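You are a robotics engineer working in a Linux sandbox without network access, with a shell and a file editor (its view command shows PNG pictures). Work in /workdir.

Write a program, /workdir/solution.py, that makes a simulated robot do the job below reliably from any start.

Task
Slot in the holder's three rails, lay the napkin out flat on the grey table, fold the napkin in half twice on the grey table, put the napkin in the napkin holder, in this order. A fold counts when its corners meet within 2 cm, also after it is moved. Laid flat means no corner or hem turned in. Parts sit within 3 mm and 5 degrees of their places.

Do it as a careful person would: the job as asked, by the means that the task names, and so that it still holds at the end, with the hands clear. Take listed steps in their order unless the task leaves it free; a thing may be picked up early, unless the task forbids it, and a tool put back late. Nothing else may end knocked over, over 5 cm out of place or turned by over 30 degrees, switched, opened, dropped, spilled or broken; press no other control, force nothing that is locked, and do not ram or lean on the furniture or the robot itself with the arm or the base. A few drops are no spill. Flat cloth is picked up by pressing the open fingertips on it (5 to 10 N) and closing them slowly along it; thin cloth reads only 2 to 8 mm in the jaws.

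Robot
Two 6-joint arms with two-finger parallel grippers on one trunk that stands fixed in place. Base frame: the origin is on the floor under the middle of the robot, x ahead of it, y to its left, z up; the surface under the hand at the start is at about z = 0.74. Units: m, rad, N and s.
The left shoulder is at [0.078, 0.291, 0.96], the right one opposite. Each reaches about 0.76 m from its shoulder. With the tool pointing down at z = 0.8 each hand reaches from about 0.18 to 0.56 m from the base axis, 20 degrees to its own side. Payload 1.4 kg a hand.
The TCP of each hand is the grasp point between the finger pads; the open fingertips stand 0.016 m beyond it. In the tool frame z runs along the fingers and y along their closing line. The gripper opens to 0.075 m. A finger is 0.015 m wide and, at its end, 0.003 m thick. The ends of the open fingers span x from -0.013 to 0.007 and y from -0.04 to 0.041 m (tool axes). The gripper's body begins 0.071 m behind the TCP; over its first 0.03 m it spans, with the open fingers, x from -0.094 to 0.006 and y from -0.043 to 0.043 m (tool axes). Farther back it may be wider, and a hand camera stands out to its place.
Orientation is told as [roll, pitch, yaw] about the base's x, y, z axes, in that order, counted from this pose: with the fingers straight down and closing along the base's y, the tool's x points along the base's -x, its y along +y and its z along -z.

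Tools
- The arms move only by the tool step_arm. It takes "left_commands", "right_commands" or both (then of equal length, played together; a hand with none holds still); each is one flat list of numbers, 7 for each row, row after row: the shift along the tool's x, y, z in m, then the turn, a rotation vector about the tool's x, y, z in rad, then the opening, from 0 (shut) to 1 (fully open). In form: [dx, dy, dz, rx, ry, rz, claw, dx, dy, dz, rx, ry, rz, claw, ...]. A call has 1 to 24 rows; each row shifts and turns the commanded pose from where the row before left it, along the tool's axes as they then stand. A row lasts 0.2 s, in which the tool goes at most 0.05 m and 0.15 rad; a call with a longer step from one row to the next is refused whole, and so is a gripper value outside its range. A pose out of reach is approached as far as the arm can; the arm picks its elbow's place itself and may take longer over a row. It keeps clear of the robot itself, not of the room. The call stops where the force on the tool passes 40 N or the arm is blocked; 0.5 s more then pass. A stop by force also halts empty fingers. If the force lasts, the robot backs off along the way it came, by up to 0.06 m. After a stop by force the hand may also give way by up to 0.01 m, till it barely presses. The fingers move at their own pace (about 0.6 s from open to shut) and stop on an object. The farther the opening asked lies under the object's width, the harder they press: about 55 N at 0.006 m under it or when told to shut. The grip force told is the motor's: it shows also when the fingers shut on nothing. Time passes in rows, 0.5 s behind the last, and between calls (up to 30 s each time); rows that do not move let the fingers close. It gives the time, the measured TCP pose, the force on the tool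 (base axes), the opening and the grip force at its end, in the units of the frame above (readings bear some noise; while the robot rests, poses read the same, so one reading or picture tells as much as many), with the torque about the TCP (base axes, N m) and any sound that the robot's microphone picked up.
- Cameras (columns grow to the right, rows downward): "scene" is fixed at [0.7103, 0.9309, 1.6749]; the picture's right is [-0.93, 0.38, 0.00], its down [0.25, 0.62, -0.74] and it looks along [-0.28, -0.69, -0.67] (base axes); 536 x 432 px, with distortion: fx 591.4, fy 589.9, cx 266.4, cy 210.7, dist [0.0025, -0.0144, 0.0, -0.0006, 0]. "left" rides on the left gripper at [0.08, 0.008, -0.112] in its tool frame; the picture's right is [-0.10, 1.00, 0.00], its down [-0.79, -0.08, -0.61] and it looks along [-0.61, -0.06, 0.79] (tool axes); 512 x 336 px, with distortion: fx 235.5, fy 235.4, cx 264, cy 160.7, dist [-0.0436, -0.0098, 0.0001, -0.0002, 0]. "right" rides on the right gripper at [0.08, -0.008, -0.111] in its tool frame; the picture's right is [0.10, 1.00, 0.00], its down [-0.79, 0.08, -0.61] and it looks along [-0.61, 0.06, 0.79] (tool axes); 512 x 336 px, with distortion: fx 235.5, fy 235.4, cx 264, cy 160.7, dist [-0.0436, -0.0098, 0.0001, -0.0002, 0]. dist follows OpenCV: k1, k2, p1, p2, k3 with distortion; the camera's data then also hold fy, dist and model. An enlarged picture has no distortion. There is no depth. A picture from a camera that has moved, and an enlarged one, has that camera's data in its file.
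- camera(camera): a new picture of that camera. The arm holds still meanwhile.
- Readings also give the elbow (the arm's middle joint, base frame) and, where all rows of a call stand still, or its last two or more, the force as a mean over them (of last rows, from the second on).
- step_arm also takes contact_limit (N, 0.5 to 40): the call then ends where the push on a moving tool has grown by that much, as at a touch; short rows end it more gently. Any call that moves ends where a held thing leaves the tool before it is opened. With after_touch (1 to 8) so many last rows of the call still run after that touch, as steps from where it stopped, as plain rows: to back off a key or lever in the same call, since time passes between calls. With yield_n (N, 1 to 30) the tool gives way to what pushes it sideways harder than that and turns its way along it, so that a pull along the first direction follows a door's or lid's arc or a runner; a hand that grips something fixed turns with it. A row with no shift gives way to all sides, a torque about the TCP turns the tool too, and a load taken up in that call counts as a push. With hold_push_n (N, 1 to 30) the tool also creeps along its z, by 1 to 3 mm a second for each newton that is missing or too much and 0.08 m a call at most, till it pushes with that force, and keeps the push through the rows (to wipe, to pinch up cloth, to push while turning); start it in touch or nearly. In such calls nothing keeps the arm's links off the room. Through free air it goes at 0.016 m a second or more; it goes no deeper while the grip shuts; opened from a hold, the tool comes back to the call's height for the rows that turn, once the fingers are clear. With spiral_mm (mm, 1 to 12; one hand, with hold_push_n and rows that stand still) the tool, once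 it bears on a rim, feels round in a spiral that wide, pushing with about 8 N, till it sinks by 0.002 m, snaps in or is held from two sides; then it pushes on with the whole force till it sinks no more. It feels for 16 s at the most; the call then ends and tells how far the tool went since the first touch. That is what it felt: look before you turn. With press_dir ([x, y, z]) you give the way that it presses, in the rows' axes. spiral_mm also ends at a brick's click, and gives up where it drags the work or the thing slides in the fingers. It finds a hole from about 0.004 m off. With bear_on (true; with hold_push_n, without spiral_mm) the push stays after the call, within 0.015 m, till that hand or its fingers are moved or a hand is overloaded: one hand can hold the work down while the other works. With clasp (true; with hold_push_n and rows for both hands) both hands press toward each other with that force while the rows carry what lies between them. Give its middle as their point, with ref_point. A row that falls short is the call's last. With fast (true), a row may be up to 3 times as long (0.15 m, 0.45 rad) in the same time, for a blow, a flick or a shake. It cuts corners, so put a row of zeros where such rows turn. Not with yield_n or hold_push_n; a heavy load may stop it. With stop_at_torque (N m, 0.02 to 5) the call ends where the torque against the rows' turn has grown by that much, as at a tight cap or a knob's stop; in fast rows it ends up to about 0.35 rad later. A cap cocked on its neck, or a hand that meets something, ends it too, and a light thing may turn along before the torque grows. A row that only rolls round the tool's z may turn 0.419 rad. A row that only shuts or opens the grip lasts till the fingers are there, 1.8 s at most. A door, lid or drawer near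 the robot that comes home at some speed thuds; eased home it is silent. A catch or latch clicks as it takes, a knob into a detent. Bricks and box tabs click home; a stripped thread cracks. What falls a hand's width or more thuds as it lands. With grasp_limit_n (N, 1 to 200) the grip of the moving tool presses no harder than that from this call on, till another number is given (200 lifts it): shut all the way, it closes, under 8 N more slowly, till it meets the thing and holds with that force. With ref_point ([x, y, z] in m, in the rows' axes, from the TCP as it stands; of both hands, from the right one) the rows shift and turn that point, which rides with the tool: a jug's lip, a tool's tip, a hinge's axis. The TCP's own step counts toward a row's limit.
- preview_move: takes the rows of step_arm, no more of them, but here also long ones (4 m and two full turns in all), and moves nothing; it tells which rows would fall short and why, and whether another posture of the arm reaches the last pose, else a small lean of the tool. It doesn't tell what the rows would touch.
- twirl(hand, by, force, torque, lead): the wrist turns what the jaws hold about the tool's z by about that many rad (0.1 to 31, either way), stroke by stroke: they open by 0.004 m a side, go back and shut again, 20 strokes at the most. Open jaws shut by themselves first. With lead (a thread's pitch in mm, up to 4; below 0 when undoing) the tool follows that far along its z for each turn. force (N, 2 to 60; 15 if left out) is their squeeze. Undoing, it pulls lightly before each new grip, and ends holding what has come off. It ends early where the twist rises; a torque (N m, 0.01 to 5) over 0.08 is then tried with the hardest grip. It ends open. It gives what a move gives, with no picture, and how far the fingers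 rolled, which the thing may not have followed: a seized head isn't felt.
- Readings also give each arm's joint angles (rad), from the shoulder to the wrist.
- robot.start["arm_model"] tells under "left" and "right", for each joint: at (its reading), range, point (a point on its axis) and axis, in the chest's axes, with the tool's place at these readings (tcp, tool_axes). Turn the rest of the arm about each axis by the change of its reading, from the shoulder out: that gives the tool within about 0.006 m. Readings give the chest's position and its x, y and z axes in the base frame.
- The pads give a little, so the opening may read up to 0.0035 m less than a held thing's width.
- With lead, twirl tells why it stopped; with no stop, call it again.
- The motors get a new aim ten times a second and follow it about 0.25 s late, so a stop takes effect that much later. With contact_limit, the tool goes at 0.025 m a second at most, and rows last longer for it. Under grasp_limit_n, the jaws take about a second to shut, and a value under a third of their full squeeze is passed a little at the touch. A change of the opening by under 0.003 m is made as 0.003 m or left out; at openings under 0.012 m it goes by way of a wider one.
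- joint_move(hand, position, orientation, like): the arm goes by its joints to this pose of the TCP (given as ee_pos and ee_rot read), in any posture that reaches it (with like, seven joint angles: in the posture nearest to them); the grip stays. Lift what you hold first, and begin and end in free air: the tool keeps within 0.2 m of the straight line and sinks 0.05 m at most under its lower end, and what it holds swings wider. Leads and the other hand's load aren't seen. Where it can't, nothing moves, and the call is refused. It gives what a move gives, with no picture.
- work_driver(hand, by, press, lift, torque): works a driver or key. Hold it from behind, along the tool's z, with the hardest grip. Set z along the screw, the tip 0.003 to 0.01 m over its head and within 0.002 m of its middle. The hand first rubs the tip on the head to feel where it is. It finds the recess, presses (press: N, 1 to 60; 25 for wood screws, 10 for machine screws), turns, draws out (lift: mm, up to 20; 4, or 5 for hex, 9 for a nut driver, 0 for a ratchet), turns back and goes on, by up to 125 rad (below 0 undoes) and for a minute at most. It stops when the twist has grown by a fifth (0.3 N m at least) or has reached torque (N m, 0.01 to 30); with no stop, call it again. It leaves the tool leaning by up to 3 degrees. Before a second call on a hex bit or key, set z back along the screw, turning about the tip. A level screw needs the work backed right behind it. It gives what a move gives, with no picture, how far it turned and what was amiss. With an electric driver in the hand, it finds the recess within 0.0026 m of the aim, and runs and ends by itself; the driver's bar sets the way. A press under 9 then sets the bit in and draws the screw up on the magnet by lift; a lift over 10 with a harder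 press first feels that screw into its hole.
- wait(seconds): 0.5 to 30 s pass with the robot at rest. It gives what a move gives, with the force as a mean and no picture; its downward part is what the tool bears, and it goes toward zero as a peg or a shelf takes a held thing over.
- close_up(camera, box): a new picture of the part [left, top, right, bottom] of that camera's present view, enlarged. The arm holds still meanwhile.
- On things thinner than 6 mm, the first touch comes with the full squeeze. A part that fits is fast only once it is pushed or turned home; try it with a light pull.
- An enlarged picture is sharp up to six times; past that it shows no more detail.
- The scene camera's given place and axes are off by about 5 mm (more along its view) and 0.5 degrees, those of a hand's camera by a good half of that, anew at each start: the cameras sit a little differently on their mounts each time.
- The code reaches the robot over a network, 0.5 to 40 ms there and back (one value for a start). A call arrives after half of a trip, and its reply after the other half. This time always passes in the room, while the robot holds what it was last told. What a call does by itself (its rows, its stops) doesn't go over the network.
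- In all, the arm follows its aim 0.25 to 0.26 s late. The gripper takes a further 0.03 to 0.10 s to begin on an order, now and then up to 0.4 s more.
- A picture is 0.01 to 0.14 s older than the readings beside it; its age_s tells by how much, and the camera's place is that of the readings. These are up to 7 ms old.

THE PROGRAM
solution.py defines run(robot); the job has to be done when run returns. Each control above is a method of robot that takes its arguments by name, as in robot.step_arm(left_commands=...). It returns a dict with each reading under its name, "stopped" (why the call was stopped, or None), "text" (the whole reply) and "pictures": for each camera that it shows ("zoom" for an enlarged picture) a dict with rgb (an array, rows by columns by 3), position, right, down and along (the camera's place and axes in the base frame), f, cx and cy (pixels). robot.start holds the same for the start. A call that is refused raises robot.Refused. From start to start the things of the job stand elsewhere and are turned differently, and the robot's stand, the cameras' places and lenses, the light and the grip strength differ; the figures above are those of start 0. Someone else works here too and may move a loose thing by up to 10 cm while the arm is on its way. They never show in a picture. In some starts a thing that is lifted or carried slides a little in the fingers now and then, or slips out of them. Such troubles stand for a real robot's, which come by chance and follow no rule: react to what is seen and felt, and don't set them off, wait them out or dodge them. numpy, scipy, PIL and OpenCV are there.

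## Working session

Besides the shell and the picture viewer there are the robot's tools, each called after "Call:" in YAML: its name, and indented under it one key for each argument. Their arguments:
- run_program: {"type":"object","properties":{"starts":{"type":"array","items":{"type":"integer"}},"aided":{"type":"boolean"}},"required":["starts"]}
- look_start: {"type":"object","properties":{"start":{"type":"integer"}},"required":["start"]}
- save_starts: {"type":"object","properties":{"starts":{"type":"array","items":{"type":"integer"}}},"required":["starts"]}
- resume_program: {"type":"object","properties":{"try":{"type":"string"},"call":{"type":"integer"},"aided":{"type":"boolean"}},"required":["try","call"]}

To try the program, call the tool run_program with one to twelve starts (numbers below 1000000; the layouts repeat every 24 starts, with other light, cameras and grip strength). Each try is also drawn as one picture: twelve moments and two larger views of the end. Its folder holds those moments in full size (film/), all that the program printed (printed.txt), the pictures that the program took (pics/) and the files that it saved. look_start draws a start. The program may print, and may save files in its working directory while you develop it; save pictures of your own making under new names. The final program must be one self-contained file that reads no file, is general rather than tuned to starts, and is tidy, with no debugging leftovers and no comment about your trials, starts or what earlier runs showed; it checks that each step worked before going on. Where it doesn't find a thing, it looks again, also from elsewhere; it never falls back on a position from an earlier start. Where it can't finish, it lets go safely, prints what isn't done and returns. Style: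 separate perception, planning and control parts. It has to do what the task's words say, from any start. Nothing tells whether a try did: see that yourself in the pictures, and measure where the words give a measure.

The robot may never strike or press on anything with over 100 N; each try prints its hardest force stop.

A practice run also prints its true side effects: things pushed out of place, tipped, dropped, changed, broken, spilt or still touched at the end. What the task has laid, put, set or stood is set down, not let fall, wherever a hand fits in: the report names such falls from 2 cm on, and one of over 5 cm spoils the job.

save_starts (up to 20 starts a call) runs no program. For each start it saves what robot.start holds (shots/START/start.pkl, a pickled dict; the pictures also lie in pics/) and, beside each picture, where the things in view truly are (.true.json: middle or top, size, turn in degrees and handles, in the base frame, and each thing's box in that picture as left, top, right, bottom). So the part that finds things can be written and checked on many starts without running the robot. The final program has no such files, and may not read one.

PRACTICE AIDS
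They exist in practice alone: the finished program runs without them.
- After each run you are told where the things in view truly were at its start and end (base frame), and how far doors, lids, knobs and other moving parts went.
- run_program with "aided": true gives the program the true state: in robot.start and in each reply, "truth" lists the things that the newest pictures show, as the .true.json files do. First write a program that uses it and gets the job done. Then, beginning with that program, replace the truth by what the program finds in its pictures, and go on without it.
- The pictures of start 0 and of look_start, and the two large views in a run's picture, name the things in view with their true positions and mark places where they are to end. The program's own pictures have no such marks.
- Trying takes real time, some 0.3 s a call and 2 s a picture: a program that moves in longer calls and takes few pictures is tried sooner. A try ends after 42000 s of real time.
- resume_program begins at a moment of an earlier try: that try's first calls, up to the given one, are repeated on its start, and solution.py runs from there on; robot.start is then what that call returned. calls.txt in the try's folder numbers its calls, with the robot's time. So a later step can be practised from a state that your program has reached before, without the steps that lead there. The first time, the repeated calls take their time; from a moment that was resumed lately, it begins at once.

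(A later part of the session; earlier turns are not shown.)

Call:
run_program:
  starts: [216,217,220,222,224,226,228,230,232,234,236,238]
  aided: true

```text
start 216: the program ran to its end; ended at 1527 s after 969 calls; force stops 0; side effects: napkin is still touched; picture: runs/122_start216/film.png
truly, at the start (base frame, m): rhinestone rail middle [0.286, 0.281, 0.752], turned -99.0 degrees; rhinestone rail middle [0.338, 0.253, 0.752], turned 87.0 degrees; rhinestone rail middle [0.372, 0.257, 0.752], turned -89.0 degrees; napkin middle [0.458, -0.135, 0.755], its own corners [[0.472, -0.083, 0.741], [0.554, -0.101, 0.756], [0.523, -0.224, 0.741], [0.333, -0.131, 0.741]], 37% lying open; grey table top [0.595, -0.02, 0.74], turned -90.0 degrees; napkin holder top [0.54, 0.255, 0.748], turned -90.0 degrees; napkin holder middle [0.54, 0.255, 0.766], turned -90.0 degrees; little drawer middle [0.344, 0.505, 0.755], turned -90.0 degrees; little drawer middle [0.499, 0.465, 0.755], turned -90.0 degrees
truly, at the end (base frame, m): rhinestone rail middle [0.539, 0.141, 0.76], turned -180.0 degrees; rhinestone rail middle [0.538, 0.37, 0.76], turned 0.0 degrees; rhinestone rail middle [0.654, 0.256, 0.76], turned -90.0 degrees; napkin middle [0.478, -0.113, 0.745], its own corners [[0.439, -0.01, 0.741], [0.428, -0.014, 0.746], [0.435, -0.014, 0.762], [0.444, -0.022, 0.756]], 27% lying open; grey table top [0.595, -0.02, 0.74], turned -90.0 degrees; napkin holder top [0.54, 0.255, 0.748], turned -90.0 degrees; napkin holder middle [0.54, 0.255, 0.766], turned -90.0 degrees; red tape gun middle [0.449, -0.526, 0.769], turned 10.0 degrees
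truly, parts that move: brown carton left bottom flap turns from 90 (shut) to 0 (open) degrees: 0 at the start, 0 to 0 on the way, 0 at the end; brown carton front bottom flap turns from 90 (shut) to 0 (open) degrees: 0 at the start, 0 to 0 on the way, 0 at the end; brown carton left wall turns from 90 (shut) to 0 (open) degrees: 2 at the start, 2 to 2 on the way, 2 at the end; brown carton left top flap turns from 90 (shut) to 0 (open) degrees: 0 at the start, 0 to 0 on the way, 0 at the end; brown carton front top flap turns from 90 (shut) to 0 (open) degrees: 0 at the start, 0 to 0 on the way, 0 at the end

start 217: the program ran to its end; ended at 1281 s after 832 calls; force stops 0; side effects: napkin is still touched; picture: runs/122_start217/film.png
truly, at the start (base frame, m): rhinestone rail middle [0.287, 0.23, 0.752], turned -85.0 degrees; rhinestone rail middle [0.336, 0.361, 0.752], turned -96.0 degrees; rhinestone rail middle [0.384, 0.341, 0.752], turned -88.0 degrees; napkin middle [0.424, -0.054, 0.756], its own corners [[0.466, -0.03, 0.741], [0.476, -0.049, 0.758], [0.451, -0.189, 0.741], [0.314, -0.009, 0.741]], 33% lying open; grey table top [0.595, 0.03, 0.74], turned -90.0 degrees; napkin holder top [0.54, 0.305, 0.748], turned -90.0 degrees; napkin holder middle [0.54, 0.305, 0.766], turned -90.0 degrees; little drawer middle [0.344, 0.555, 0.755], turned -90.0 degrees; little drawer middle [0.499, 0.515, 0.755], turned -90.0 degrees
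truly, at the end (base frame, m): rhinestone rail middle [0.539, 0.19, 0.76], turned 0.0 degrees; rhinestone rail middle [0.538, 0.42, 0.76], turned -180.0 degrees; rhinestone rail middle [0.654, 0.305, 0.76], turned 90.0 degrees; napkin middle [0.476, -0.128, 0.746], its own corners [[0.433, -0.043, 0.763], [0.432, -0.052, 0.752], [0.405, -0.037, 0.75], [0.428, -0.029, 0.741]], 27% lying open; grey table top [0.595, 0.03, 0.74], turned -90.0 degrees; napkin holder top [0.539, 0.305, 0.748], turned -90.0 degrees; red tape gun middle [0.449, -0.476, 0.769], turned 10.0 degrees; napkin holder middle [0.539, 0.305, 0.766], turned -90.0 degrees
truly, parts that move: brown carton left bottom flap turns from 90 (shut) to 0 (open) degrees: 0 at the start, 0 to 0 on the way, 0 at the end; brown carton left wall turns from 90 (shut) to 0 (open) degrees: 2 at the start, 2 to 2 on the way, 2 at the end; brown carton left top flap turns from 90 (shut) to 0 (open) degrees: 0 at the start, 0 to 0 on the way, 0 at the end; brown carton front bottom flap turns from 90 (shut) to 0 (open) degrees: 0 at the start, 0 to 0 on the way, 0 at the end; brown carton front top flap turns from 90 (shut) to 0 (open) degrees: 0 at the start, 0 to 0 on the way, 0 at the end

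start 220: the program ran to its end; ended at 1490 s after 977 calls; force stops 0; side effects: napkin is still touched; picture: runs/122_start220/film.png
truly, at the start (base frame, m): rhinestone rail middle [0.3, 0.164, 0.752], turned -93.0 degrees; rhinestone rail middle [0.338, 0.188, 0.752], turned -92.0 degrees; rhinestone rail middle [0.381, 0.176, 0.752], turned -94.0 degrees; napkin middle [0.415, -0.202, 0.757], its own corners [[0.457, -0.169, 0.741], [0.469, -0.222, 0.79], [0.443, -0.327, 0.741], [0.331, -0.13, 0.741]], 30% lying open; grey table top [0.595, -0.07, 0.74], turned -90.0 degrees; napkin holder top [0.54, 0.205, 0.748], turned -90.0 degrees; napkin holder middle [0.54, 0.205, 0.766], turned -90.0 degrees; little drawer middle [0.344, 0.455, 0.755], turned -90.0 degrees; little drawer middle [0.499, 0.415, 0.755], turned -90.0 degrees
truly, at the end (base frame, m): rhinestone rail middle [0.541, 0.091, 0.76], turned 0.0 degrees; rhinestone rail middle [0.538, 0.321, 0.76], turned 0.0 degrees; rhinestone rail middle [0.654, 0.207, 0.76], turned -90.0 degrees; napkin middle [0.556, -0.124, 0.951], its own corners [[0.554, 0.006, 1.068], [0.579, -0.246, 1.031], [0.601, -0.244, 0.798], [0.594, 0.003, 0.809]], 14% lying open; grey table top [0.595, -0.07, 0.74], turned -90.0 degrees; napkin holder top [0.539, 0.206, 0.748], turned -90.0 degrees; napkin holder middle [0.539, 0.206, 0.766], turned -90.0 degrees
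truly, parts that move: brown carton left bottom flap turns from 90 (shut) to 0 (open) degrees: 0 at the start, 0 to 0 on the way, 0 at the end; brown carton left wall turns from 90 (shut) to 0 (open) degrees: 2 at the start, 2 to 2 on the way, 2 at the end; brown carton front bottom flap turns from 90 (shut) to 0 (open) degrees: 0 at the start, 0 to 0 on the way, 0 at the end; brown carton left top flap turns from 90 (shut) to 0 (open) degrees: 0 at the start, 0 to 0 on the way, 0 at the end; brown carton front top flap turns from 90 (shut) to 0 (open) degrees: 0 at the start, 0 to 0 on the way, 0 at the end

start 222: the program ran to its end; ended at 1521 s after 1029 calls; force stops 1, the hardest at 40 N; side effects: napkin is still touched; picture: runs/122_start222/film.png
truly, at the start (base frame, m): rhinestone rail middle [0.229, 0.191, 0.752], turned 97.0 degrees; rhinestone rail middle [0.286, 0.133, 0.752], turned -93.0 degrees; rhinestone rail middle [0.339, 0.021, 0.752], turned -90.0 degrees; napkin middle [0.435, -0.24, 0.757], its own corners [[0.47, -0.215, 0.741], [0.519, -0.275, 0.741], [0.443, -0.365, 0.741], [0.34, -0.149, 0.742]], 32% lying open; grey table top [0.545, -0.17, 0.74], turned -90.0 degrees; napkin holder top [0.49, 0.105, 0.748], turned -90.0 degrees; napkin holder middle [0.49, 0.105, 0.766], turned -90.0 degrees; little drawer middle [0.294, 0.355, 0.755], turned -90.0 degrees; little drawer middle [0.449, 0.315, 0.755], turned -90.0 degrees
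truly, at the end (base frame, m): rhinestone rail middle [0.489, -0.009, 0.76], turned -180.0 degrees; rhinestone rail middle [0.488, 0.221, 0.76], turned 0.0 degrees; rhinestone rail middle [0.604, 0.107, 0.76], turned -90.0 degrees; napkin middle [0.289, -0.225, 0.732], its own corners [[0.475, -0.096, 0.741], [0.403, -0.402, 0.75], [0.185, -0.349, 0.643], [0.177, -0.051, 0.699]], 77% lying open; grey table top [0.545, -0.17, 0.74], turned -90.0 degrees; napkin holder top [0.489, 0.106, 0.748], turned -90.0 degrees; napkin holder middle [0.489, 0.106, 0.766], turned -90.0 degrees; red tape gun middle [0.399, -0.676, 0.769], turned 10.0 degrees; little drawer middle [0.449, 0.315, 0.755], turned -90.0 degrees
truly, parts that move: brown carton left wall turns from 90 (shut) to 0 (open) degrees: 2 at the start, 2 to 2 on the way, 2 at the end; brown carton left bottom flap turns from 90 (shut) to 0 (open) degrees: 0 at the start, 0 to 0 on the way, 0 at the end; brown carton left top flap turns from 90 (shut) to 0 (open) degrees: 0 at the start, 0 to 0 on the way, 0 at the end

start 224: the program ran to its end; ended at 869 s after 572 calls; force stops 0; side effects: none; picture: runs/122_start224/film.png
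truly, at the start (base frame, m): rhinestone rail middle [0.228, 0.154, 0.752], turned -89.0 degrees; rhinestone rail middle [0.267, 0.079, 0.752], turned -87.0 degrees; rhinestone rail middle [0.306, 0.007, 0.752], turned -88.0 degrees; napkin middle [0.447, -0.193, 0.756], its own corners [[0.462, -0.139, 0.741], [0.539, -0.176, 0.741], [0.497, -0.276, 0.741], [0.325, -0.155, 0.741]], 33% lying open; grey table top [0.545, -0.12, 0.74], turned -90.0 degrees; napkin holder top [0.49, 0.155, 0.748], turned -90.0 degrees; napkin holder middle [0.49, 0.155, 0.766], turned -90.0 degrees; little drawer middle [0.449, 0.365, 0.755], turned -90.0 degrees; little drawer middle [0.294, 0.405, 0.755], turned -90.0 degrees
truly, at the end (base frame, m): rhinestone rail middle [0.488, 0.041, 0.76], turned 0.0 degrees; rhinestone rail middle [0.487, 0.271, 0.76], turned 0.0 degrees; rhinestone rail middle [0.604, 0.157, 0.76], turned -90.0 degrees; napkin middle [0.482, 0.153, 0.751], its own corners [[0.396, 0.085, 0.757], [0.396, 0.083, 0.749], [0.4, 0.079, 0.75], [0.394, 0.08, 0.751]], 26% lying open; grey table top [0.545, -0.12, 0.74], turned -90.0 degrees; napkin holder top [0.489, 0.156, 0.748], turned -90.0 degrees; little drawer middle [0.294, 0.405, 0.755], turned -90.0 degrees; little drawer middle [0.294, 0.53, 0.755], turned -90.0 degrees; little drawer middle [0.449, 0.365, 0.755], turned -90.0 degrees; chest top middle [0.455, 0.508, 0.755], turned -90.0 degrees; red tape gun middle [0.399, -0.626, 0.769], turned 10.0 degrees; chest base middle [0.445, 0.68, 0.812], turned -90.0 degrees; napkin holder middle [0.489, 0.156, 0.766], turned -90.0 degrees; chest leaflet middle [0.694, 0.53, 0.873], turned -90.0 degrees; brown carton left bottom flap middle [0.308,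 -0.815, 0.748], turned to 0.0 degrees (shut 90.0, open 0.0)
truly, parts that move: brown carton left bottom flap turns from 90 (shut) to 0 (open) degrees: 0 at the start, 0 to 0 on the way, 0 at the end
Done: the rails are slotted in and the folded napkin lies in the holder.

start 226: the program ran to its end; ended at 193 s after 126 calls; force stops 0; side effects: none; picture: runs/122_start226/film.png
truly, at the start (base frame, m): rhinestone rail middle [0.191, 0.121, 0.752], turned -86.0 degrees; rhinestone rail middle [0.231, 0.157, 0.752], turned -89.0 degrees; rhinestone rail middle [0.271, 0.047, 0.752], turned -91.0 degrees; napkin middle [0.432, -0.236, 0.757], its own corners [[0.458, -0.188, 0.741], [0.526, -0.21, 0.751], [0.45, -0.307, 0.751], [0.31, -0.251, 0.741]], 33% lying open; grey table top [0.495, -0.12, 0.74], turned -90.0 degrees; napkin holder top [0.44, 0.155, 0.748], turned -90.0 degrees; napkin holder middle [0.44, 0.155, 0.766], turned -90.0 degrees; little drawer middle [0.399, 0.365, 0.755], turned -90.0 degrees; little drawer middle [0.244, 0.405, 0.755], turned -90.0 degrees
truly, at the end (base frame, m): rhinestone rail middle [0.191, 0.121, 0.752], turned -86.0 degrees; rhinestone rail middle [0.438, 0.271, 0.76], turned 0.0 degrees; rhinestone rail middle [0.554, 0.155, 0.76], turned -90.0 degrees; napkin middle [0.432, -0.236, 0.757], its own corners [[0.458, -0.188, 0.741], [0.526, -0.21, 0.751], [0.45, -0.307, 0.751], [0.31, -0.251, 0.741]], 33% lying open; grey table top [0.495, -0.12, 0.74], turned -90.0 degrees; napkin holder top [0.439, 0.156, 0.748], turned -90.0 degrees; little drawer middle [0.244, 0.405, 0.755], turned -90.0 degrees; little drawer middle [0.399, 0.365, 0.755], turned -90.0 degrees; little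 drawer middle [0.244, 0.53, 0.755], turned -90.0 degrees; chest top middle [0.405, 0.508, 0.755], turned -90.0 degrees; red tape gun middle [0.349, -0.626, 0.769], turned 10.0 degrees; chest base middle [0.395, 0.68, 0.812], turned -90.0 degrees; napkin holder middle [0.439, 0.156, 0.766], turned -90.0 degrees; chest leaflet middle [0.644, 0.53, 0.873], turned -90.0 degrees; grooved post middle [0.325, 0.805, 0.807], turned -90.0 degrees; pearl cap middle [0.255, 0.78, 0.753], turned -90.0 degrees
Not done: a rail was not found.

start 228: the program ran to its end; ended at 1652 s after 1083 calls; force stops 0; side effects: napkin is still touched; picture: runs/122_start228/film.png
truly, at the start (base frame, m): rhinestone rail middle [0.295, 0.217, 0.752], turned -94.0 degrees; rhinestone rail middle [0.351, 0.216, 0.752], turned -90.0 degrees; rhinestone rail middle [0.256, 0.222, 0.752], turned 88.0 degrees; napkin middle [0.469, -0.187, 0.756], its own corners [[0.496, -0.141, 0.741], [0.572, -0.163, 0.755], [0.533, -0.271, 0.741], [0.351, -0.172, 0.741]], 31% lying open; grey table top [0.595, -0.02, 0.74], turned -90.0 degrees; napkin holder top [0.54, 0.255, 0.748], turned -90.0 degrees; napkin holder middle [0.54, 0.255, 0.766], turned -90.0 degrees; little drawer middle [0.344, 0.505, 0.755], turned -90.0 degrees; little drawer middle [0.499, 0.465, 0.755], turned -90.0 degrees
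truly, at the end (base frame, m): rhinestone rail middle [0.538, 0.371, 0.76], turned 0.0 degrees; rhinestone rail middle [0.654, 0.257, 0.76], turned -90.0 degrees; rhinestone rail middle [0.538, 0.142, 0.76], turned -180.0 degrees; napkin middle [0.459, -0.118, 0.743], its own corners [[0.359, 0.045, 0.744], [0.366, 0.031, 0.741], [0.641, -0.162, 0.741], [0.628, -0.142, 0.751]], 51% lying open; grey table top [0.595, -0.02, 0.74], turned -90.0 degrees; napkin holder top [0.539, 0.256, 0.748], turned -90.0 degrees; napkin holder middle [0.539, 0.256, 0.766], turned -90.0 degrees; red tape gun middle [0.449, -0.526, 0.769], turned 10.0 degrees
truly, parts that move: brown carton left bottom flap turns from 90 (shut) to 0 (open) degrees: 0 at the start, 0 to 0 on the way, 0 at the end; brown carton front bottom flap turns from 90 (shut) to 0 (open) degrees: 0 at the start, 0 to 0 on the way, 0 at the end; brown carton left wall turns from 90 (shut) to 0 (open) degrees: 2 at the start, 2 to 2 on the way, 2 at the end; brown carton left top flap turns from 90 (shut) to 0 (open) degrees: 0 at the start, 0 to 0 on the way, 0 at the end; brown carton front top flap turns from 90 (shut) to 0 (open) degrees: 0 at the start, 0 to 0 on the way, 0 at the end

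start 230: the program ran to its end; ended at 740 s after 487 calls; force stops 0; side effects: none; picture: runs/122_start230/film.png
truly, at the start (base frame, m): rhinestone rail middle [0.247, 0.336, 0.752], turned -85.0 degrees; rhinestone rail middle [0.286, 0.304, 0.752], turned -91.0 degrees; rhinestone rail middle [0.329, 0.333, 0.752], turned -96.0 degrees; napkin middle [0.494, -0.053, 0.756], its own corners [[0.527, -0.009, 0.741], [0.588, -0.066, 0.741], [0.495, -0.142, 0.743], [0.367, -0.024, 0.741]], 32% lying open; grey table top [0.545, 0.03, 0.74], turned -90.0 degrees; napkin holder top [0.49, 0.305, 0.748], turned -90.0 degrees; napkin holder middle [0.49, 0.305, 0.766], turned -90.0 degrees; little drawer middle [0.449, 0.515, 0.755], turned -90.0 degrees; little drawer middle [0.294, 0.555, 0.755], turned -90.0 degrees; little drawer middle [0.294, 0.68, 0.755], turned -90.0 degrees; chest top middle [0.455, 0.658, 0.755], turned -90.0 degrees
truly, at the end (base frame, m): rhinestone rail middle [0.489, 0.191, 0.76], turned -180.0 degrees; rhinestone rail middle [0.488, 0.42, 0.76], turned -180.0 degrees; rhinestone rail middle [0.605, 0.306, 0.76], turned 90.0 degrees; napkin middle [0.472, 0.295, 0.75], its own corners [[0.386, 0.226, 0.749], [0.385, 0.221, 0.75], [0.387, 0.22, 0.751], [0.386, 0.225, 0.752]], 26% lying open; grey table top [0.545, 0.03, 0.74], turned -90.0 degrees; napkin holder top [0.489, 0.305, 0.748], turned -90.0 degrees; red tape gun middle [0.399, -0.476, 0.769], turned 10.0 degrees; little drawer middle [0.294, 0.555, 0.755], turned -90.0 degrees; little drawer middle [0.449, 0.515, 0.755], turned -90.0 degrees; napkin holder middle [0.489, 0.305, 0.766], turned -90.0 degrees; brown carton left bottom flap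 middle [0.308, -0.665, 0.748], turned to 0.0 degrees (shut 90.0, open 0.0); little drawer middle [0.294, 0.68, 0.755], turned -90.0 degrees; brown carton left wall middle [0.395, -0.665, 0.748], turned to 2.0 degrees (shut 90.0, open 0.0); brown carton front bottom flap middle [0.304, -0.69, 0.742], turned to 0.0 degrees (shut 90.0, open 0.0); chest top middle [0.455, 0.658, 0.755], turned -90.0 degrees; brown carton middle [0.395, -0.69, 0.742], turned -90.0 degrees
truly, parts that move: brown carton left bottom flap turns from 90 (shut) to 0 (open) degrees: 0 at the start, 0 to 0 on the way, 0 at the end; brown carton left wall turns from 90 (shut) to 0 (open) degrees: 2 at the start, 2 to 2 on the way, 2 at the end; brown carton left top flap turns from 90 (shut) to 0 (open) degrees: 0 at the start, 0 to 0 on the way, 0 at the end; brown carton front bottom flap turns from 90 (shut) to 0 (open) degrees: 0 at the start, 0 to 0 on the way, 0 at the end; brown carton front top flap turns from 90 (shut) to 0 (open) degrees: 0 at the start, 0 to 0 on the way, 0 at the end
Done: the rails are slotted in and the folded napkin lies in the holder.

start 232: the program ran to its end; ended at 1429 s after 928 calls; force stops 0; side effects: napkin is still touched; picture: runs/122_start232/film.png
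truly, at the start (base frame, m): rhinestone rail middle [0.233, 0.21, 0.752], turned -84.0 degrees; rhinestone rail middle [0.288, 0.223, 0.752], turned -90.0 degrees; rhinestone rail middle [0.325, 0.177, 0.752], turned -93.0 degrees; napkin middle [0.432, -0.159, 0.753], its own corners [[0.449, -0.101, 0.741], [0.521, -0.107, 0.751], [0.525, -0.273, 0.741], [0.31, -0.131, 0.741]], 36% lying open; grey table top [0.545, -0.07, 0.74], turned -90.0 degrees; napkin holder top [0.49, 0.205, 0.748], turned -90.0 degrees; napkin holder middle [0.49, 0.205, 0.766], turned -90.0 degrees; little drawer middle [0.449, 0.415, 0.755], turned -90.0 degrees; little drawer middle [0.294, 0.455, 0.755], turned -90.0 degrees; little drawer middle [0.294, 0.58, 0.755], turned -90.0 degrees; chest top middle [0.455, 0.558, 0.755], turned -90.0 degrees
truly, at the end (base frame, m): rhinestone rail middle [0.493, 0.055, 0.76], turned 9.0 degrees; rhinestone rail middle [0.457, 0.282, 0.76], turned 9.0 degrees; rhinestone rail middle [0.589, 0.188, 0.76], turned -81.0 degrees; napkin middle [0.475, -0.115, 0.747], its own corners [[0.608, 0.01, 0.741], [0.633, -0.239, 0.741], [0.423, -0.256, 0.745], [0.379, 0.023, 0.741]], 58% lying open; grey table top [0.545, -0.07, 0.74], turned -90.0 degrees; napkin holder top [0.475, 0.168, 0.748], turned -81.0 degrees; napkin holder middle [0.475, 0.168, 0.766], turned -81.0 degrees; red tape gun middle [0.399, -0.576, 0.769], turned 10.0 degrees
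truly, parts that move: brown carton left wall turns from 90 (shut) to 0 (open) degrees: 2 at the start, 2 to 2 on the way, 2 at the end; brown carton left top flap turns from 90 (shut) to 0 (open) degrees: 0 at the start, 0 to 0 on the way, 0 at the end; brown carton left bottom flap turns from 90 (shut) to 0 (open) degrees: 0 at the start, 0 to 0 on the way, 0 at the end; brown carton front bottom flap turns from 90 (shut) to 0 (open) degrees: 0 at the start, 0 to 0 on the way, 0 at the end

start 234: the program ran to its end; ended at 1504 s after 1002 calls; force stops 0; side effects: napkin is still touched; picture: runs/122_start234/film.png
truly, at the start (base frame, m): rhinestone rail middle [0.264, 0.147, 0.752], turned 85.0 degrees; rhinestone rail middle [0.327, 0.24, 0.752], turned 79.0 degrees; rhinestone rail middle [0.381, 0.214, 0.752], turned -87.0 degrees; napkin middle [0.459, -0.144, 0.755], its own corners [[0.508, -0.11, 0.741], [0.546, -0.179, 0.751], [0.445, -0.303, 0.741], [0.383, -0.04, 0.741]], 37% lying open; grey table top [0.595, -0.07, 0.74], turned -90.0 degrees; napkin holder top [0.54, 0.205, 0.748], turned -90.0 degrees; little drawer middle [0.344, 0.58, 0.755], turned -90.0 degrees; little drawer middle [0.344, 0.455, 0.755], turned -90.0 degrees; chest top middle [0.505, 0.558, 0.755], turned -90.0 degrees; little drawer middle [0.499, 0.415, 0.755], turned -90.0 degrees; chest base middle [0.495, 0.73, 0.812], turned -90.0 degrees; pearl cap middle [0.305, 0.83, 0.753], turned -90.0 degrees; pearl cap middle [0.355, 0.83, 0.753], turned -90.0 degrees; grooved post middle [0.425, 0.855, 0.807], turned -90.0 degrees; pearl cap middle [0.305, 0.88, 0.753], turned -90.0 degrees; pearl cap middle [0.355, 0.88, 0.753], turned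 -90.0 degrees
truly, at the end (base frame, m): rhinestone rail middle [0.54, 0.091, 0.76], turned -180.0 degrees; rhinestone rail middle [0.539, 0.32, 0.76], turned -180.0 degrees; rhinestone rail middle [0.654, 0.206, 0.76], turned -90.0 degrees; napkin middle [0.416, -0.121, 0.743], its own corners [[0.302, -0.316, 0.746], [0.6, -0.239, 0.741], [0.549, 0.068, 0.747], [0.23, -0.003, 0.75]], 91% lying open; grey table top [0.595, -0.07, 0.74], turned -90.0 degrees; napkin holder top [0.54, 0.206, 0.748], turned -90.0 degrees; napkin holder middle [0.54, 0.206, 0.766], turned -90.0 degrees; red tape gun middle [0.449, -0.576, 0.769], turned 10.0 degrees; little drawer middle [0.499, 0.415, 0.755], turned -90.0 degrees
truly, parts that move: brown carton left bottom flap turns from 90 (shut) to 0 (open) degrees: 0 at the start, 0 to 0 on the way, 0 at the end; brown carton left wall turns from 90 (shut) to 0 (open) degrees: 2 at the start, 2 to 2 on the way, 2 at the end; brown carton front bottom flap turns from 90 (shut) to 0 (open) degrees: 0 at the start, 0 to 0 on the way, 0 at the end; brown carton left top flap turns from 90 (shut) to 0 (open) degrees: 0 at the start, 0 to 0 on the way, 0 at the end

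start 236: the program ran to its end; ended at 1593 s after 1049 calls; force stops 1, the hardest at 40 N; side effects: none; picture: runs/122_start236/film.png
truly, at the start (base frame, m): rhinestone rail middle [0.284, 0.218, 0.752], turned -99.0 degrees; rhinestone rail middle [0.335, 0.21, 0.752], turned -90.0 degrees; rhinestone rail middle [0.379, 0.223, 0.752], turned -84.0 degrees; napkin middle [0.494, -0.183, 0.758], its own corners [[0.523, -0.132, 0.741], [0.594, -0.175, 0.741], [0.49, -0.309, 0.741], [0.362, -0.108, 0.741]], 35% lying open; grey table top [0.595, -0.07, 0.74], turned -90.0 degrees; napkin holder top [0.54, 0.205, 0.748], turned -90.0 degrees; napkin holder middle [0.54, 0.205, 0.766], turned -90.0 degrees; little drawer middle [0.344, 0.455, 0.755], turned -90.0 degrees; little drawer middle [0.499, 0.415, 0.755], turned -90.0 degrees; little drawer middle [0.344, 0.58, 0.755], turned -90.0 degrees; chest top middle [0.505, 0.558, 0.755], turned -90.0 degrees
truly, at the end (base frame, m): rhinestone rail middle [0.539, 0.092, 0.76], turned 0.0 degrees; rhinestone rail middle [0.537, 0.321, 0.76], turned 0.0 degrees; rhinestone rail middle [0.654, 0.208, 0.76], turned -90.0 degrees; napkin middle [0.526, 0.199, 0.751], its own corners [[0.444, 0.125, 0.749], [0.444, 0.127, 0.754], [0.446, 0.119, 0.755], [0.445, 0.12, 0.749]], 26% lying open; grey table top [0.595, -0.07, 0.74], turned -90.0 degrees; napkin holder top [0.539, 0.206, 0.748], turned -90.0 degrees; little drawer middle [0.344, 0.455, 0.755], turned -90.0 degrees; little drawer middle [0.344, 0.58, 0.755], turned -90.0 degrees; red tape gun middle [0.449, -0.576, 0.769], turned 10.0 degrees; little drawer middle [0.499, 0.415, 0.755], turned -90.0 degrees; chest top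 middle [0.505, 0.558, 0.755], turned -90.0 degrees; napkin holder middle [0.539, 0.206, 0.766], turned -90.0 degrees; brown carton left bottom flap middle [0.358, -0.765, 0.748], turned to 0.0 degrees (shut 90.0, open 0.0); chest base middle [0.495, 0.73, 0.812], turned -90.0 degrees; brown carton left wall middle [0.445, -0.765, 0.748], turned to 2.0 degrees (shut 90.0, open 0.0); brown carton front bottom flap middle [0.354, -0.79, 0.742], turned to 0.0 degrees (shut 90.0, open 0.0)
truly, parts that move: brown carton left bottom flap turns from 90 (shut) to 0 (open) degrees: 0 at the start, 0 to 0 on the way, 0 at the end; brown carton left wall turns from 90 (shut) to 0 (open) degrees: 2 at the start, 2 to 2 on the way, 2 at the end; brown carton front bottom flap turns from 90 (shut) to 0 (open) degrees: 0 at the start, 0 to 0 on the way, 0 at the end; brown carton left top flap turns from 90 (shut) to 0 (open) degrees: 0 at the start, 0 to 0 on the way, 0 at the end
Done: the rails are slotted in and the folded napkin lies in the holder.

start 238: the program ran to its end; ended at 1486 s after 963 calls; force stops 0; side effects: napkin is still touched; picture: runs/122_start238/film.png
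truly, at the start (base frame, m): rhinestone rail middle [0.232, 0.258, 0.752], turned -93.0 degrees; rhinestone rail middle [0.279, 0.201, 0.752], turned -90.0 degrees; rhinestone rail middle [0.326, 0.16, 0.752], turned 98.0 degrees; napkin middle [0.462, -0.172, 0.758], its own corners [[0.507, -0.142, 0.741], [0.479, -0.206, 0.78], [0.496, -0.281, 0.741], [0.364, -0.087, 0.742]], 31% lying open; grey table top [0.545, -0.07, 0.74], turned -90.0 degrees; napkin holder top [0.49, 0.205, 0.748], turned -90.0 degrees; napkin holder middle [0.49, 0.205, 0.766], turned -90.0 degrees; little drawer middle [0.449, 0.415, 0.755], turned -90.0 degrees; little drawer middle [0.294, 0.455, 0.755], turned -90.0 degrees; chest top middle [0.455, 0.558, 0.755], turned -90.0 degrees; little drawer middle [0.294, 0.58, 0.755], turned -90.0 degrees
truly, at the end (base frame, m): rhinestone rail middle [0.49, 0.091, 0.76], turned 0.0 degrees; rhinestone rail middle [0.488, 0.321, 0.76], turned 0.0 degrees; rhinestone rail middle [0.604, 0.207, 0.76], turned 90.0 degrees; napkin middle [0.486, -0.15, 0.747], its own corners [[0.386, -0.125, 0.754], [0.375, -0.13, 0.75], [0.378, -0.144, 0.748], [0.4, -0.155, 0.744]], 27% lying open; grey table top [0.545, -0.07, 0.74], turned -90.0 degrees; napkin holder top [0.49, 0.206, 0.748], turned -90.0 degrees; little drawer middle [0.294, 0.455, 0.755], turned -90.0 degrees; little drawer middle [0.294, 0.58, 0.755], turned -90.0 degrees; little drawer middle [0.449, 0.415, 0.755], turned -90.0 degrees; chest top middle [0.455, 0.558, 0.755], turned -90.0 degrees; napkin holder middle [0.49, 0.206, 0.766], turned -90.0 degrees; chest base middle [0.445, 0.73, 0.812], turned -90.0 degrees; red tape gun middle [0.399, -0.576, 0.769], turned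 10.0 degrees
truly, parts that move: brown carton left wall turns from 90 (shut) to 0 (open) degrees: 2 at the start, 2 to 2 on the way, 2 at the end; brown carton left top flap turns from 90 (shut) to 0 (open) degrees: 0 at the start, 0 to 0 on the way, 0 at the end; brown carton left bottom flap turns from 90 (shut) to 0 (open) degrees: 0 at the start, 0 to 0 on the way, 0 at the end; brown carton front bottom flap turns from 90 (shut) to 0 (open) degrees: 0 at the start, 0 to 0 on the way, 0 at the end; brown carton front top flap turns from 90 (shut) to 0 (open) degrees: 0 at the start, 0 to 0 on the way, 0 at the end
```

```bash
cd /workdir && python st.py '122*'
```

```text
216:  >.37 | Tf:a2 >.3 | U:- cnone TOW >.27 | U:b U:- c1 a1a >.37 | U:c U:c c0 a0 TOW >.23 | U:3 cb a10 >.61 | COMB >.78 | T*:b0 >.73 | COMB >.82 | T*:b0 >.73 | COMB >.83 | T*:b0 >.7 | COMB >.84 | >.84 | COMB >.84 | >.82 | COMB >.83 | >.83 | COMB >.99 | FLAT@3023 pinchLR FOLD1 True watchdog [3293]
217:  >.33 | Tf*:a2 >.21 | U:b U:d c1 a0- >.32 | U:- cd a3 TOW >.28 | U:b cd a32 >.28 | U:1 c- a01 !blocked !joint >.22 | U:a cd a3a >.28 | U:a c- a23 >.63 | COMB >.93 | >.95 | COMB >.96 | FLAT@2957 pinchLR FOLD1 True m24 watchdog [3292]
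220:  >.3 | Tf*:3a !other >.37 | U:a c- TAKE TOW >.26 | U:a U:0 c3 a3- TOW >.25 | U:0 ca a10 >.41 | U:2 c1 a10 >.65 | COMB >.84 | >.84 | >.81 | COMB >.99 | FLAT@1939 pinchLR FOLD1 True FOLD2 False >.5 | U:- c1 a10 >.73 | COMB >.98 | FLAT@2503 pinchLR FOLD1 True m5 FOLD2 True >.26 | SLIDE >.26 | SLIDE >.26 | SLIDE >.26 | SLIDE >.24 | SLIDE >.26 | SLIDE >.25 | SLIDE >.25 | SLIDE PUT False >.26 | U:- c0 a01 watchdog [3299]
222:  >.32 | T*:32 >.79 | COMB !body >.99 | FLAT@408 pinchLR FOLD1 True m14 FOLD2 True >.25 | SLIDE >.26 | SLIDE >.25 | SLIDE >.26 | SLIDE >.25 | >.25 | t19/19 t19/19 PUT False >.25 | U:b c2 !force a23 !joint >.79 | COMB Tf*:10 >.74 | COMB >.98 | >.85 | COMB >.8 | COMB !body >.97 | FLAT@1741 pinchLR FOLD1 True m45 m29 m10 FOLD2 True >.25 | SLIDE >.25 | SLIDE >.24 | SLIDE >.25 | >.25 | t22/41 PUT False >.25 | U:d U:2 c2 a23 >.8 | COMB Tf:10 >.78 | COMB >.97 | >.9 | COMB !body >.97 | >.92 | COMB !body watchdog [3299]
224:  >.33 | T:3- >.52 | U:- c0 a01 >.6 | COMB >.81 | SLIDE >.81 | SLIDE-SQUARE >.76 | Tf*:32 >.66 | COMB >.0 | FLAT@1186 pinchLR FOLD1 True m6 FOLD2 True >.26 | SLIDE >.26 | SLIDE >.26 | SLIDE >.26 | >.26 | t7/12 t10/12 >.26 | h6/10 h16/10 DONE [1832]
226:  HALT a rail was not found [207]
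228:  >.31 | Tf:b2 TAKE >.31 | U:c c0 a03 >.27 | U:- cnone TOW >.27 | U:3 c2 a23 >.69 | COMB >.94 | >.91 | COMB >.96 | >.84 | COMB >.97 | >.97 | >.94 | COMB >.96 | >.95 | Tf*:21 >.78 | COMB >.99 | >.99 | >.95 | FLAT@2113 pinchLR FOLD1 True m11 FOLD2 True >.25 | SLIDE >.25 | SLIDE >.24 | >.24 | PUT False >.24 | U:- c2 a23 >.76 | COMB >.94 | >.91 | COMB >.99 | FLAT@3160 pinchLR FOLD1 True watchdog [3295]
230:  >.32 | T:32 >.65 | COMB >.9 | >.86 | SLIDE-SQUARE >.89 | COMB >.99 | FLAT@699 pinchLR pinchR FOLD1 True m5 FOLD2 True >.27 | SLIDE >.27 | SLIDE >.27 | SLIDE >.27 | >.27 | t5/11 t6/11 >.26 | h5/6 h7/6 DONE [1421]
232:  >.36 | T*:32 >.37 | U:d U:a c1 a12 >.82 | COMB >.99 | FLAT@778 pinchLR FOLD1 True m9 FOLD2 True >.27 | SLIDE >.26 | SLIDE >.27 | SLIDE >.26 | >.26 | t7/17 t10/17 >.26 | PUT False >.26 | TAKEOUT >.26 | U:- cnone TOW >.2 | SLIDE-SQUARE >.18 | U:- U:b >.21 | SLIDE-SQUARE >.21 | U:- c3 a3a >.73 | COMB >.95 | >.86 | COMB >.97 | FLAT@2503 pinchLR FOLD1 True m26 m73 FOLD2 False >.28 | U:b cd a32 >.57 | COMB !other watchdog [3287]
234:  >.37 | T*:32 >.29 | U:- U:1 c3 a30 >.81 | COMB >.97 | >.95 | COMB >.98 | SLIDE >.97 | Tf*:32 >.84 | COMB >.0 | FLAT@1224 pinchLR FOLD1 True m5 FOLD2 True >.26 | SLIDE >.26 | SLIDE >.25 | >.25 | t5/11 t10/11 >.26 | h6/11 h20/11 PUT False >.26 | TAKEOUT >.26 | U:b U:b cnone TOW >.22 | U:b U:3 c0 a0b !blocked !joint >.22 | U:2 c0 a0 TOW >.35 | U:- U:0 c2 a2b >.78 | COMB >.98 | >.98 | watchdog [3296]
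236:  >.35 | T*:32 >.68 | COMB >.96 | >.95 | COMB >.97 | FLAT@632 pinchLR FOLD1 True m10 FOLD2 True >.27 | SLIDE >.27 | SLIDE >.27 | >.27 | t15/22 t22/22 PUT False >.27 | U:- c3 a32 TOW >.3 | SLIDE-SQUARE !force >.3 | U:- U:3 cnone TOW >.22 | U:b c0 a0 TOW >.25 | U:- U:2 c0 a03 >.81 | COMB >.94 | >.9 | COMB >.97 | Tf*:23 >.74 | COMB >.98 | FLAT@2746 pinchLR FOLD1 True m17 FOLD2 True >.27 | SLIDE >.27 | SLIDE >.26 | >.26 | t10/14 t18/14 >.26 | h6/9 h13/9 DONE [3265]
238:  >.31 | Tf*:32 >.29 | SLIDE-SQUARE >.3 | U:b c0 a01 >.32 | SLIDE-SQUARE >.31 | U:b U:2 c0 a01 >.74 | COMB >.99 | >.98 | COMB >.0 | FLAT@1335 pinchLR FOLD1 True m9 FOLD2 True >.29 | SLIDE >.31 | SLIDE >.31 | SLIDE >.31 | >.31 | t13/117 t15/117 >.31 | PUT False >.31 | TAKEOUT >.26 | U:1 c2 a2 TOW >.29 | SLIDE-SQUARE >.3 | U:- c2 a21 >.83 | COMB >.96 | >.96 | COMB >.99 | FLAT@2887 pinchLR FOLD1 True m11 FOLD2 True >.27 | SLIDE >.27 | SLIDE watchdog [3299]
```

```bash
cd /workdir && cp -r parts parts_122 && ls && wc -l parts/* && cat parts/p90*
```

```text
an1.py
an10.py
an11.py
an12.py
an13.py
an14.py
an15.py
an16.py
an2.py
an3.py
an4.py
an5.py
an6.py
an7.py
an8.py
an9.py
av.py
big.py
build.py
coll.pkl
crop.py
ds.pkl
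ds.py
ds1.log
ds1.pkl
ds2.pkl
ds3.pkl
dv.py
e.py
e1.py
e2.py
e3.py
ed.py
err.pkl
err2.pkl
exp.py
exp_comb.py
exp_full.py
exp_turn.py
expc.py
f1.py
f2.py
f3.py
fc.py
fl.sh
ft.py
fz.py
g1.py
gr.py
grid.py
hm.py
lg.sh
lib.py
ly.py
lying.pkl
mock.py
mock2.py
mt.py
none.py
parts
parts_039
parts_043
parts_049
parts_050
parts_061
parts_072
parts_076
parts_078
parts_082
parts_090
parts_094
parts_101
parts_102
parts_104
parts_110
parts_111
parts_113
parts_114
parts_117
parts_118
parts_122
pics
pin.py
plan.py
pv.py
q1.py
q2.py
q3.py
q4.py
rt.py
runs
rv.py
sheet.py
shots
solution.py
st.py
start0
sv.py
t1.py
t10.py
t11.py
t12.py
t13.py
t14.py
t15.py
t16.py
t17.py
t18.py
t19.py
t2.py
t20.py
t21.py
t22.py
t23.py
t24.py
t25.py
t26.py
t27.py
t28.py
t29.py
t3.py
t30.py
t31.py
t32.py
t33.py
t4.py
t40.py
t41.py
t42.py
t43.py
t44.py
t45.py
t46.py
t47.py
t48.py
t49.py
t5.py
t51.py
t52.py
t53.py
t54.py
t6.py
t60.py
t61.py
t62.py
t63.py
t64.py
t65.py
t66.py
t67.py
t68.py
t69.py
t7.py
t70.py
t71.py
t72.py
t73.py
t74.py
t75.py
t76.py
t77.py
t78.py
t79.py
t8.py
t80.py
t81.py
t82.py
t83.py
t84.py
t85.py
t86.py
t87.py
t88.py
t89.py
t9.py
tl.sh
ua.py
ub.py
uv.py
v.py
view
zc.py
    18 parts/base0.py
    93 parts/dev.py
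    35 parts/p00_head.py
    66 parts/p05_dev.py
    95 parts/p10_geometry.py
   192 parts/p20_view.py
   103 parts/p22_holder.py
    93 parts/p24_calibration.py
   116 parts/p26_rails.py
   114 parts/p30_napkin.py
    76 parts/p32_sheet.py
    68 parts/p34_hems.py
   108 parts/p40_kin.py
   132 parts/p42_poses.py
   294 parts/p44_grips.py
   129 parts/p45_folds.py
   103 parts/p46_slots.py
   246 parts/p60_control.py
   204 parts/p70_job.py
   158 parts/p72_cloth.py
   281 parts/p74_spread.py
   241 parts/p76_rails.py
   328 parts/p78_fold.py
    47 parts/p90_run.py
  3340 total


# =============================================================================
# The job: from start to end
# =============================================================================

def stow_napkin(bench):
    """Lays the napkin flat, folds it twice and puts it in the holder. Starts over where a step goes wrong."""
    spreader, folder, misses = Spreader(bench), Folder(bench), 0
    for _ in range(8):
        sheet = folder.halve(spreader.lay_flat(folder.open_corners, anew=misses == 2))
        misses = 0 if sheet else misses % 2 + 1
        log('FOLD1', bool(sheet)); sheet and checkpoint(bench, f'half_{DEV["calls"]}')  #DEV
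        sheet = sheet and folder.quarter(sheet)
        if not misses: log('FOLD2', bool(sheet)); checkpoint(bench, f'quarter_{DEV["calls"]}', frame=sheet and (sheet.frame.p, sheet.frame.R))  #DEV
        if sheet and folder.put_in_holder(sheet):
            return
        if sheet: log('PUT False')  #DEV
        folder.hands.put_down()
    raise Halt("the napkin does not lie folded in the holder")


def stand_clear(bench):
    """Lowers what a hand still holds to the table, lets go of it, and takes both hands out of the way."""
    ClothHands(bench).put_down()
    bench.rest(bench.arms)


def run(robot):
    robot = Counted(robot); DEV['limit'] = 3300; DEV['truth'] = robot.start.get('truth')  #DEV
    bench = Bench(robot)
    try:
        bench.find_holder()
        fitter = RailFitter(bench)
        fitter.fit_all()
        checkpoint(bench, 'rails')  #DEV
        stow_napkin(bench)
        if fitter.inspect(needed=1):
            raise Halt("a rail no longer shows in its slot")
        log('DONE')  #DEV
    except KeyboardInterrupt: return log('watchdog')  #DEV
    except (Halt, robot.Refused) as trouble:
        log('HALT', trouble)  #DEV
        print(f"Not done: {trouble}.")
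    else:
        print("Done: the rails are slotted in and the folded napkin lies in the holder.")
    stand_clear(bench)
```

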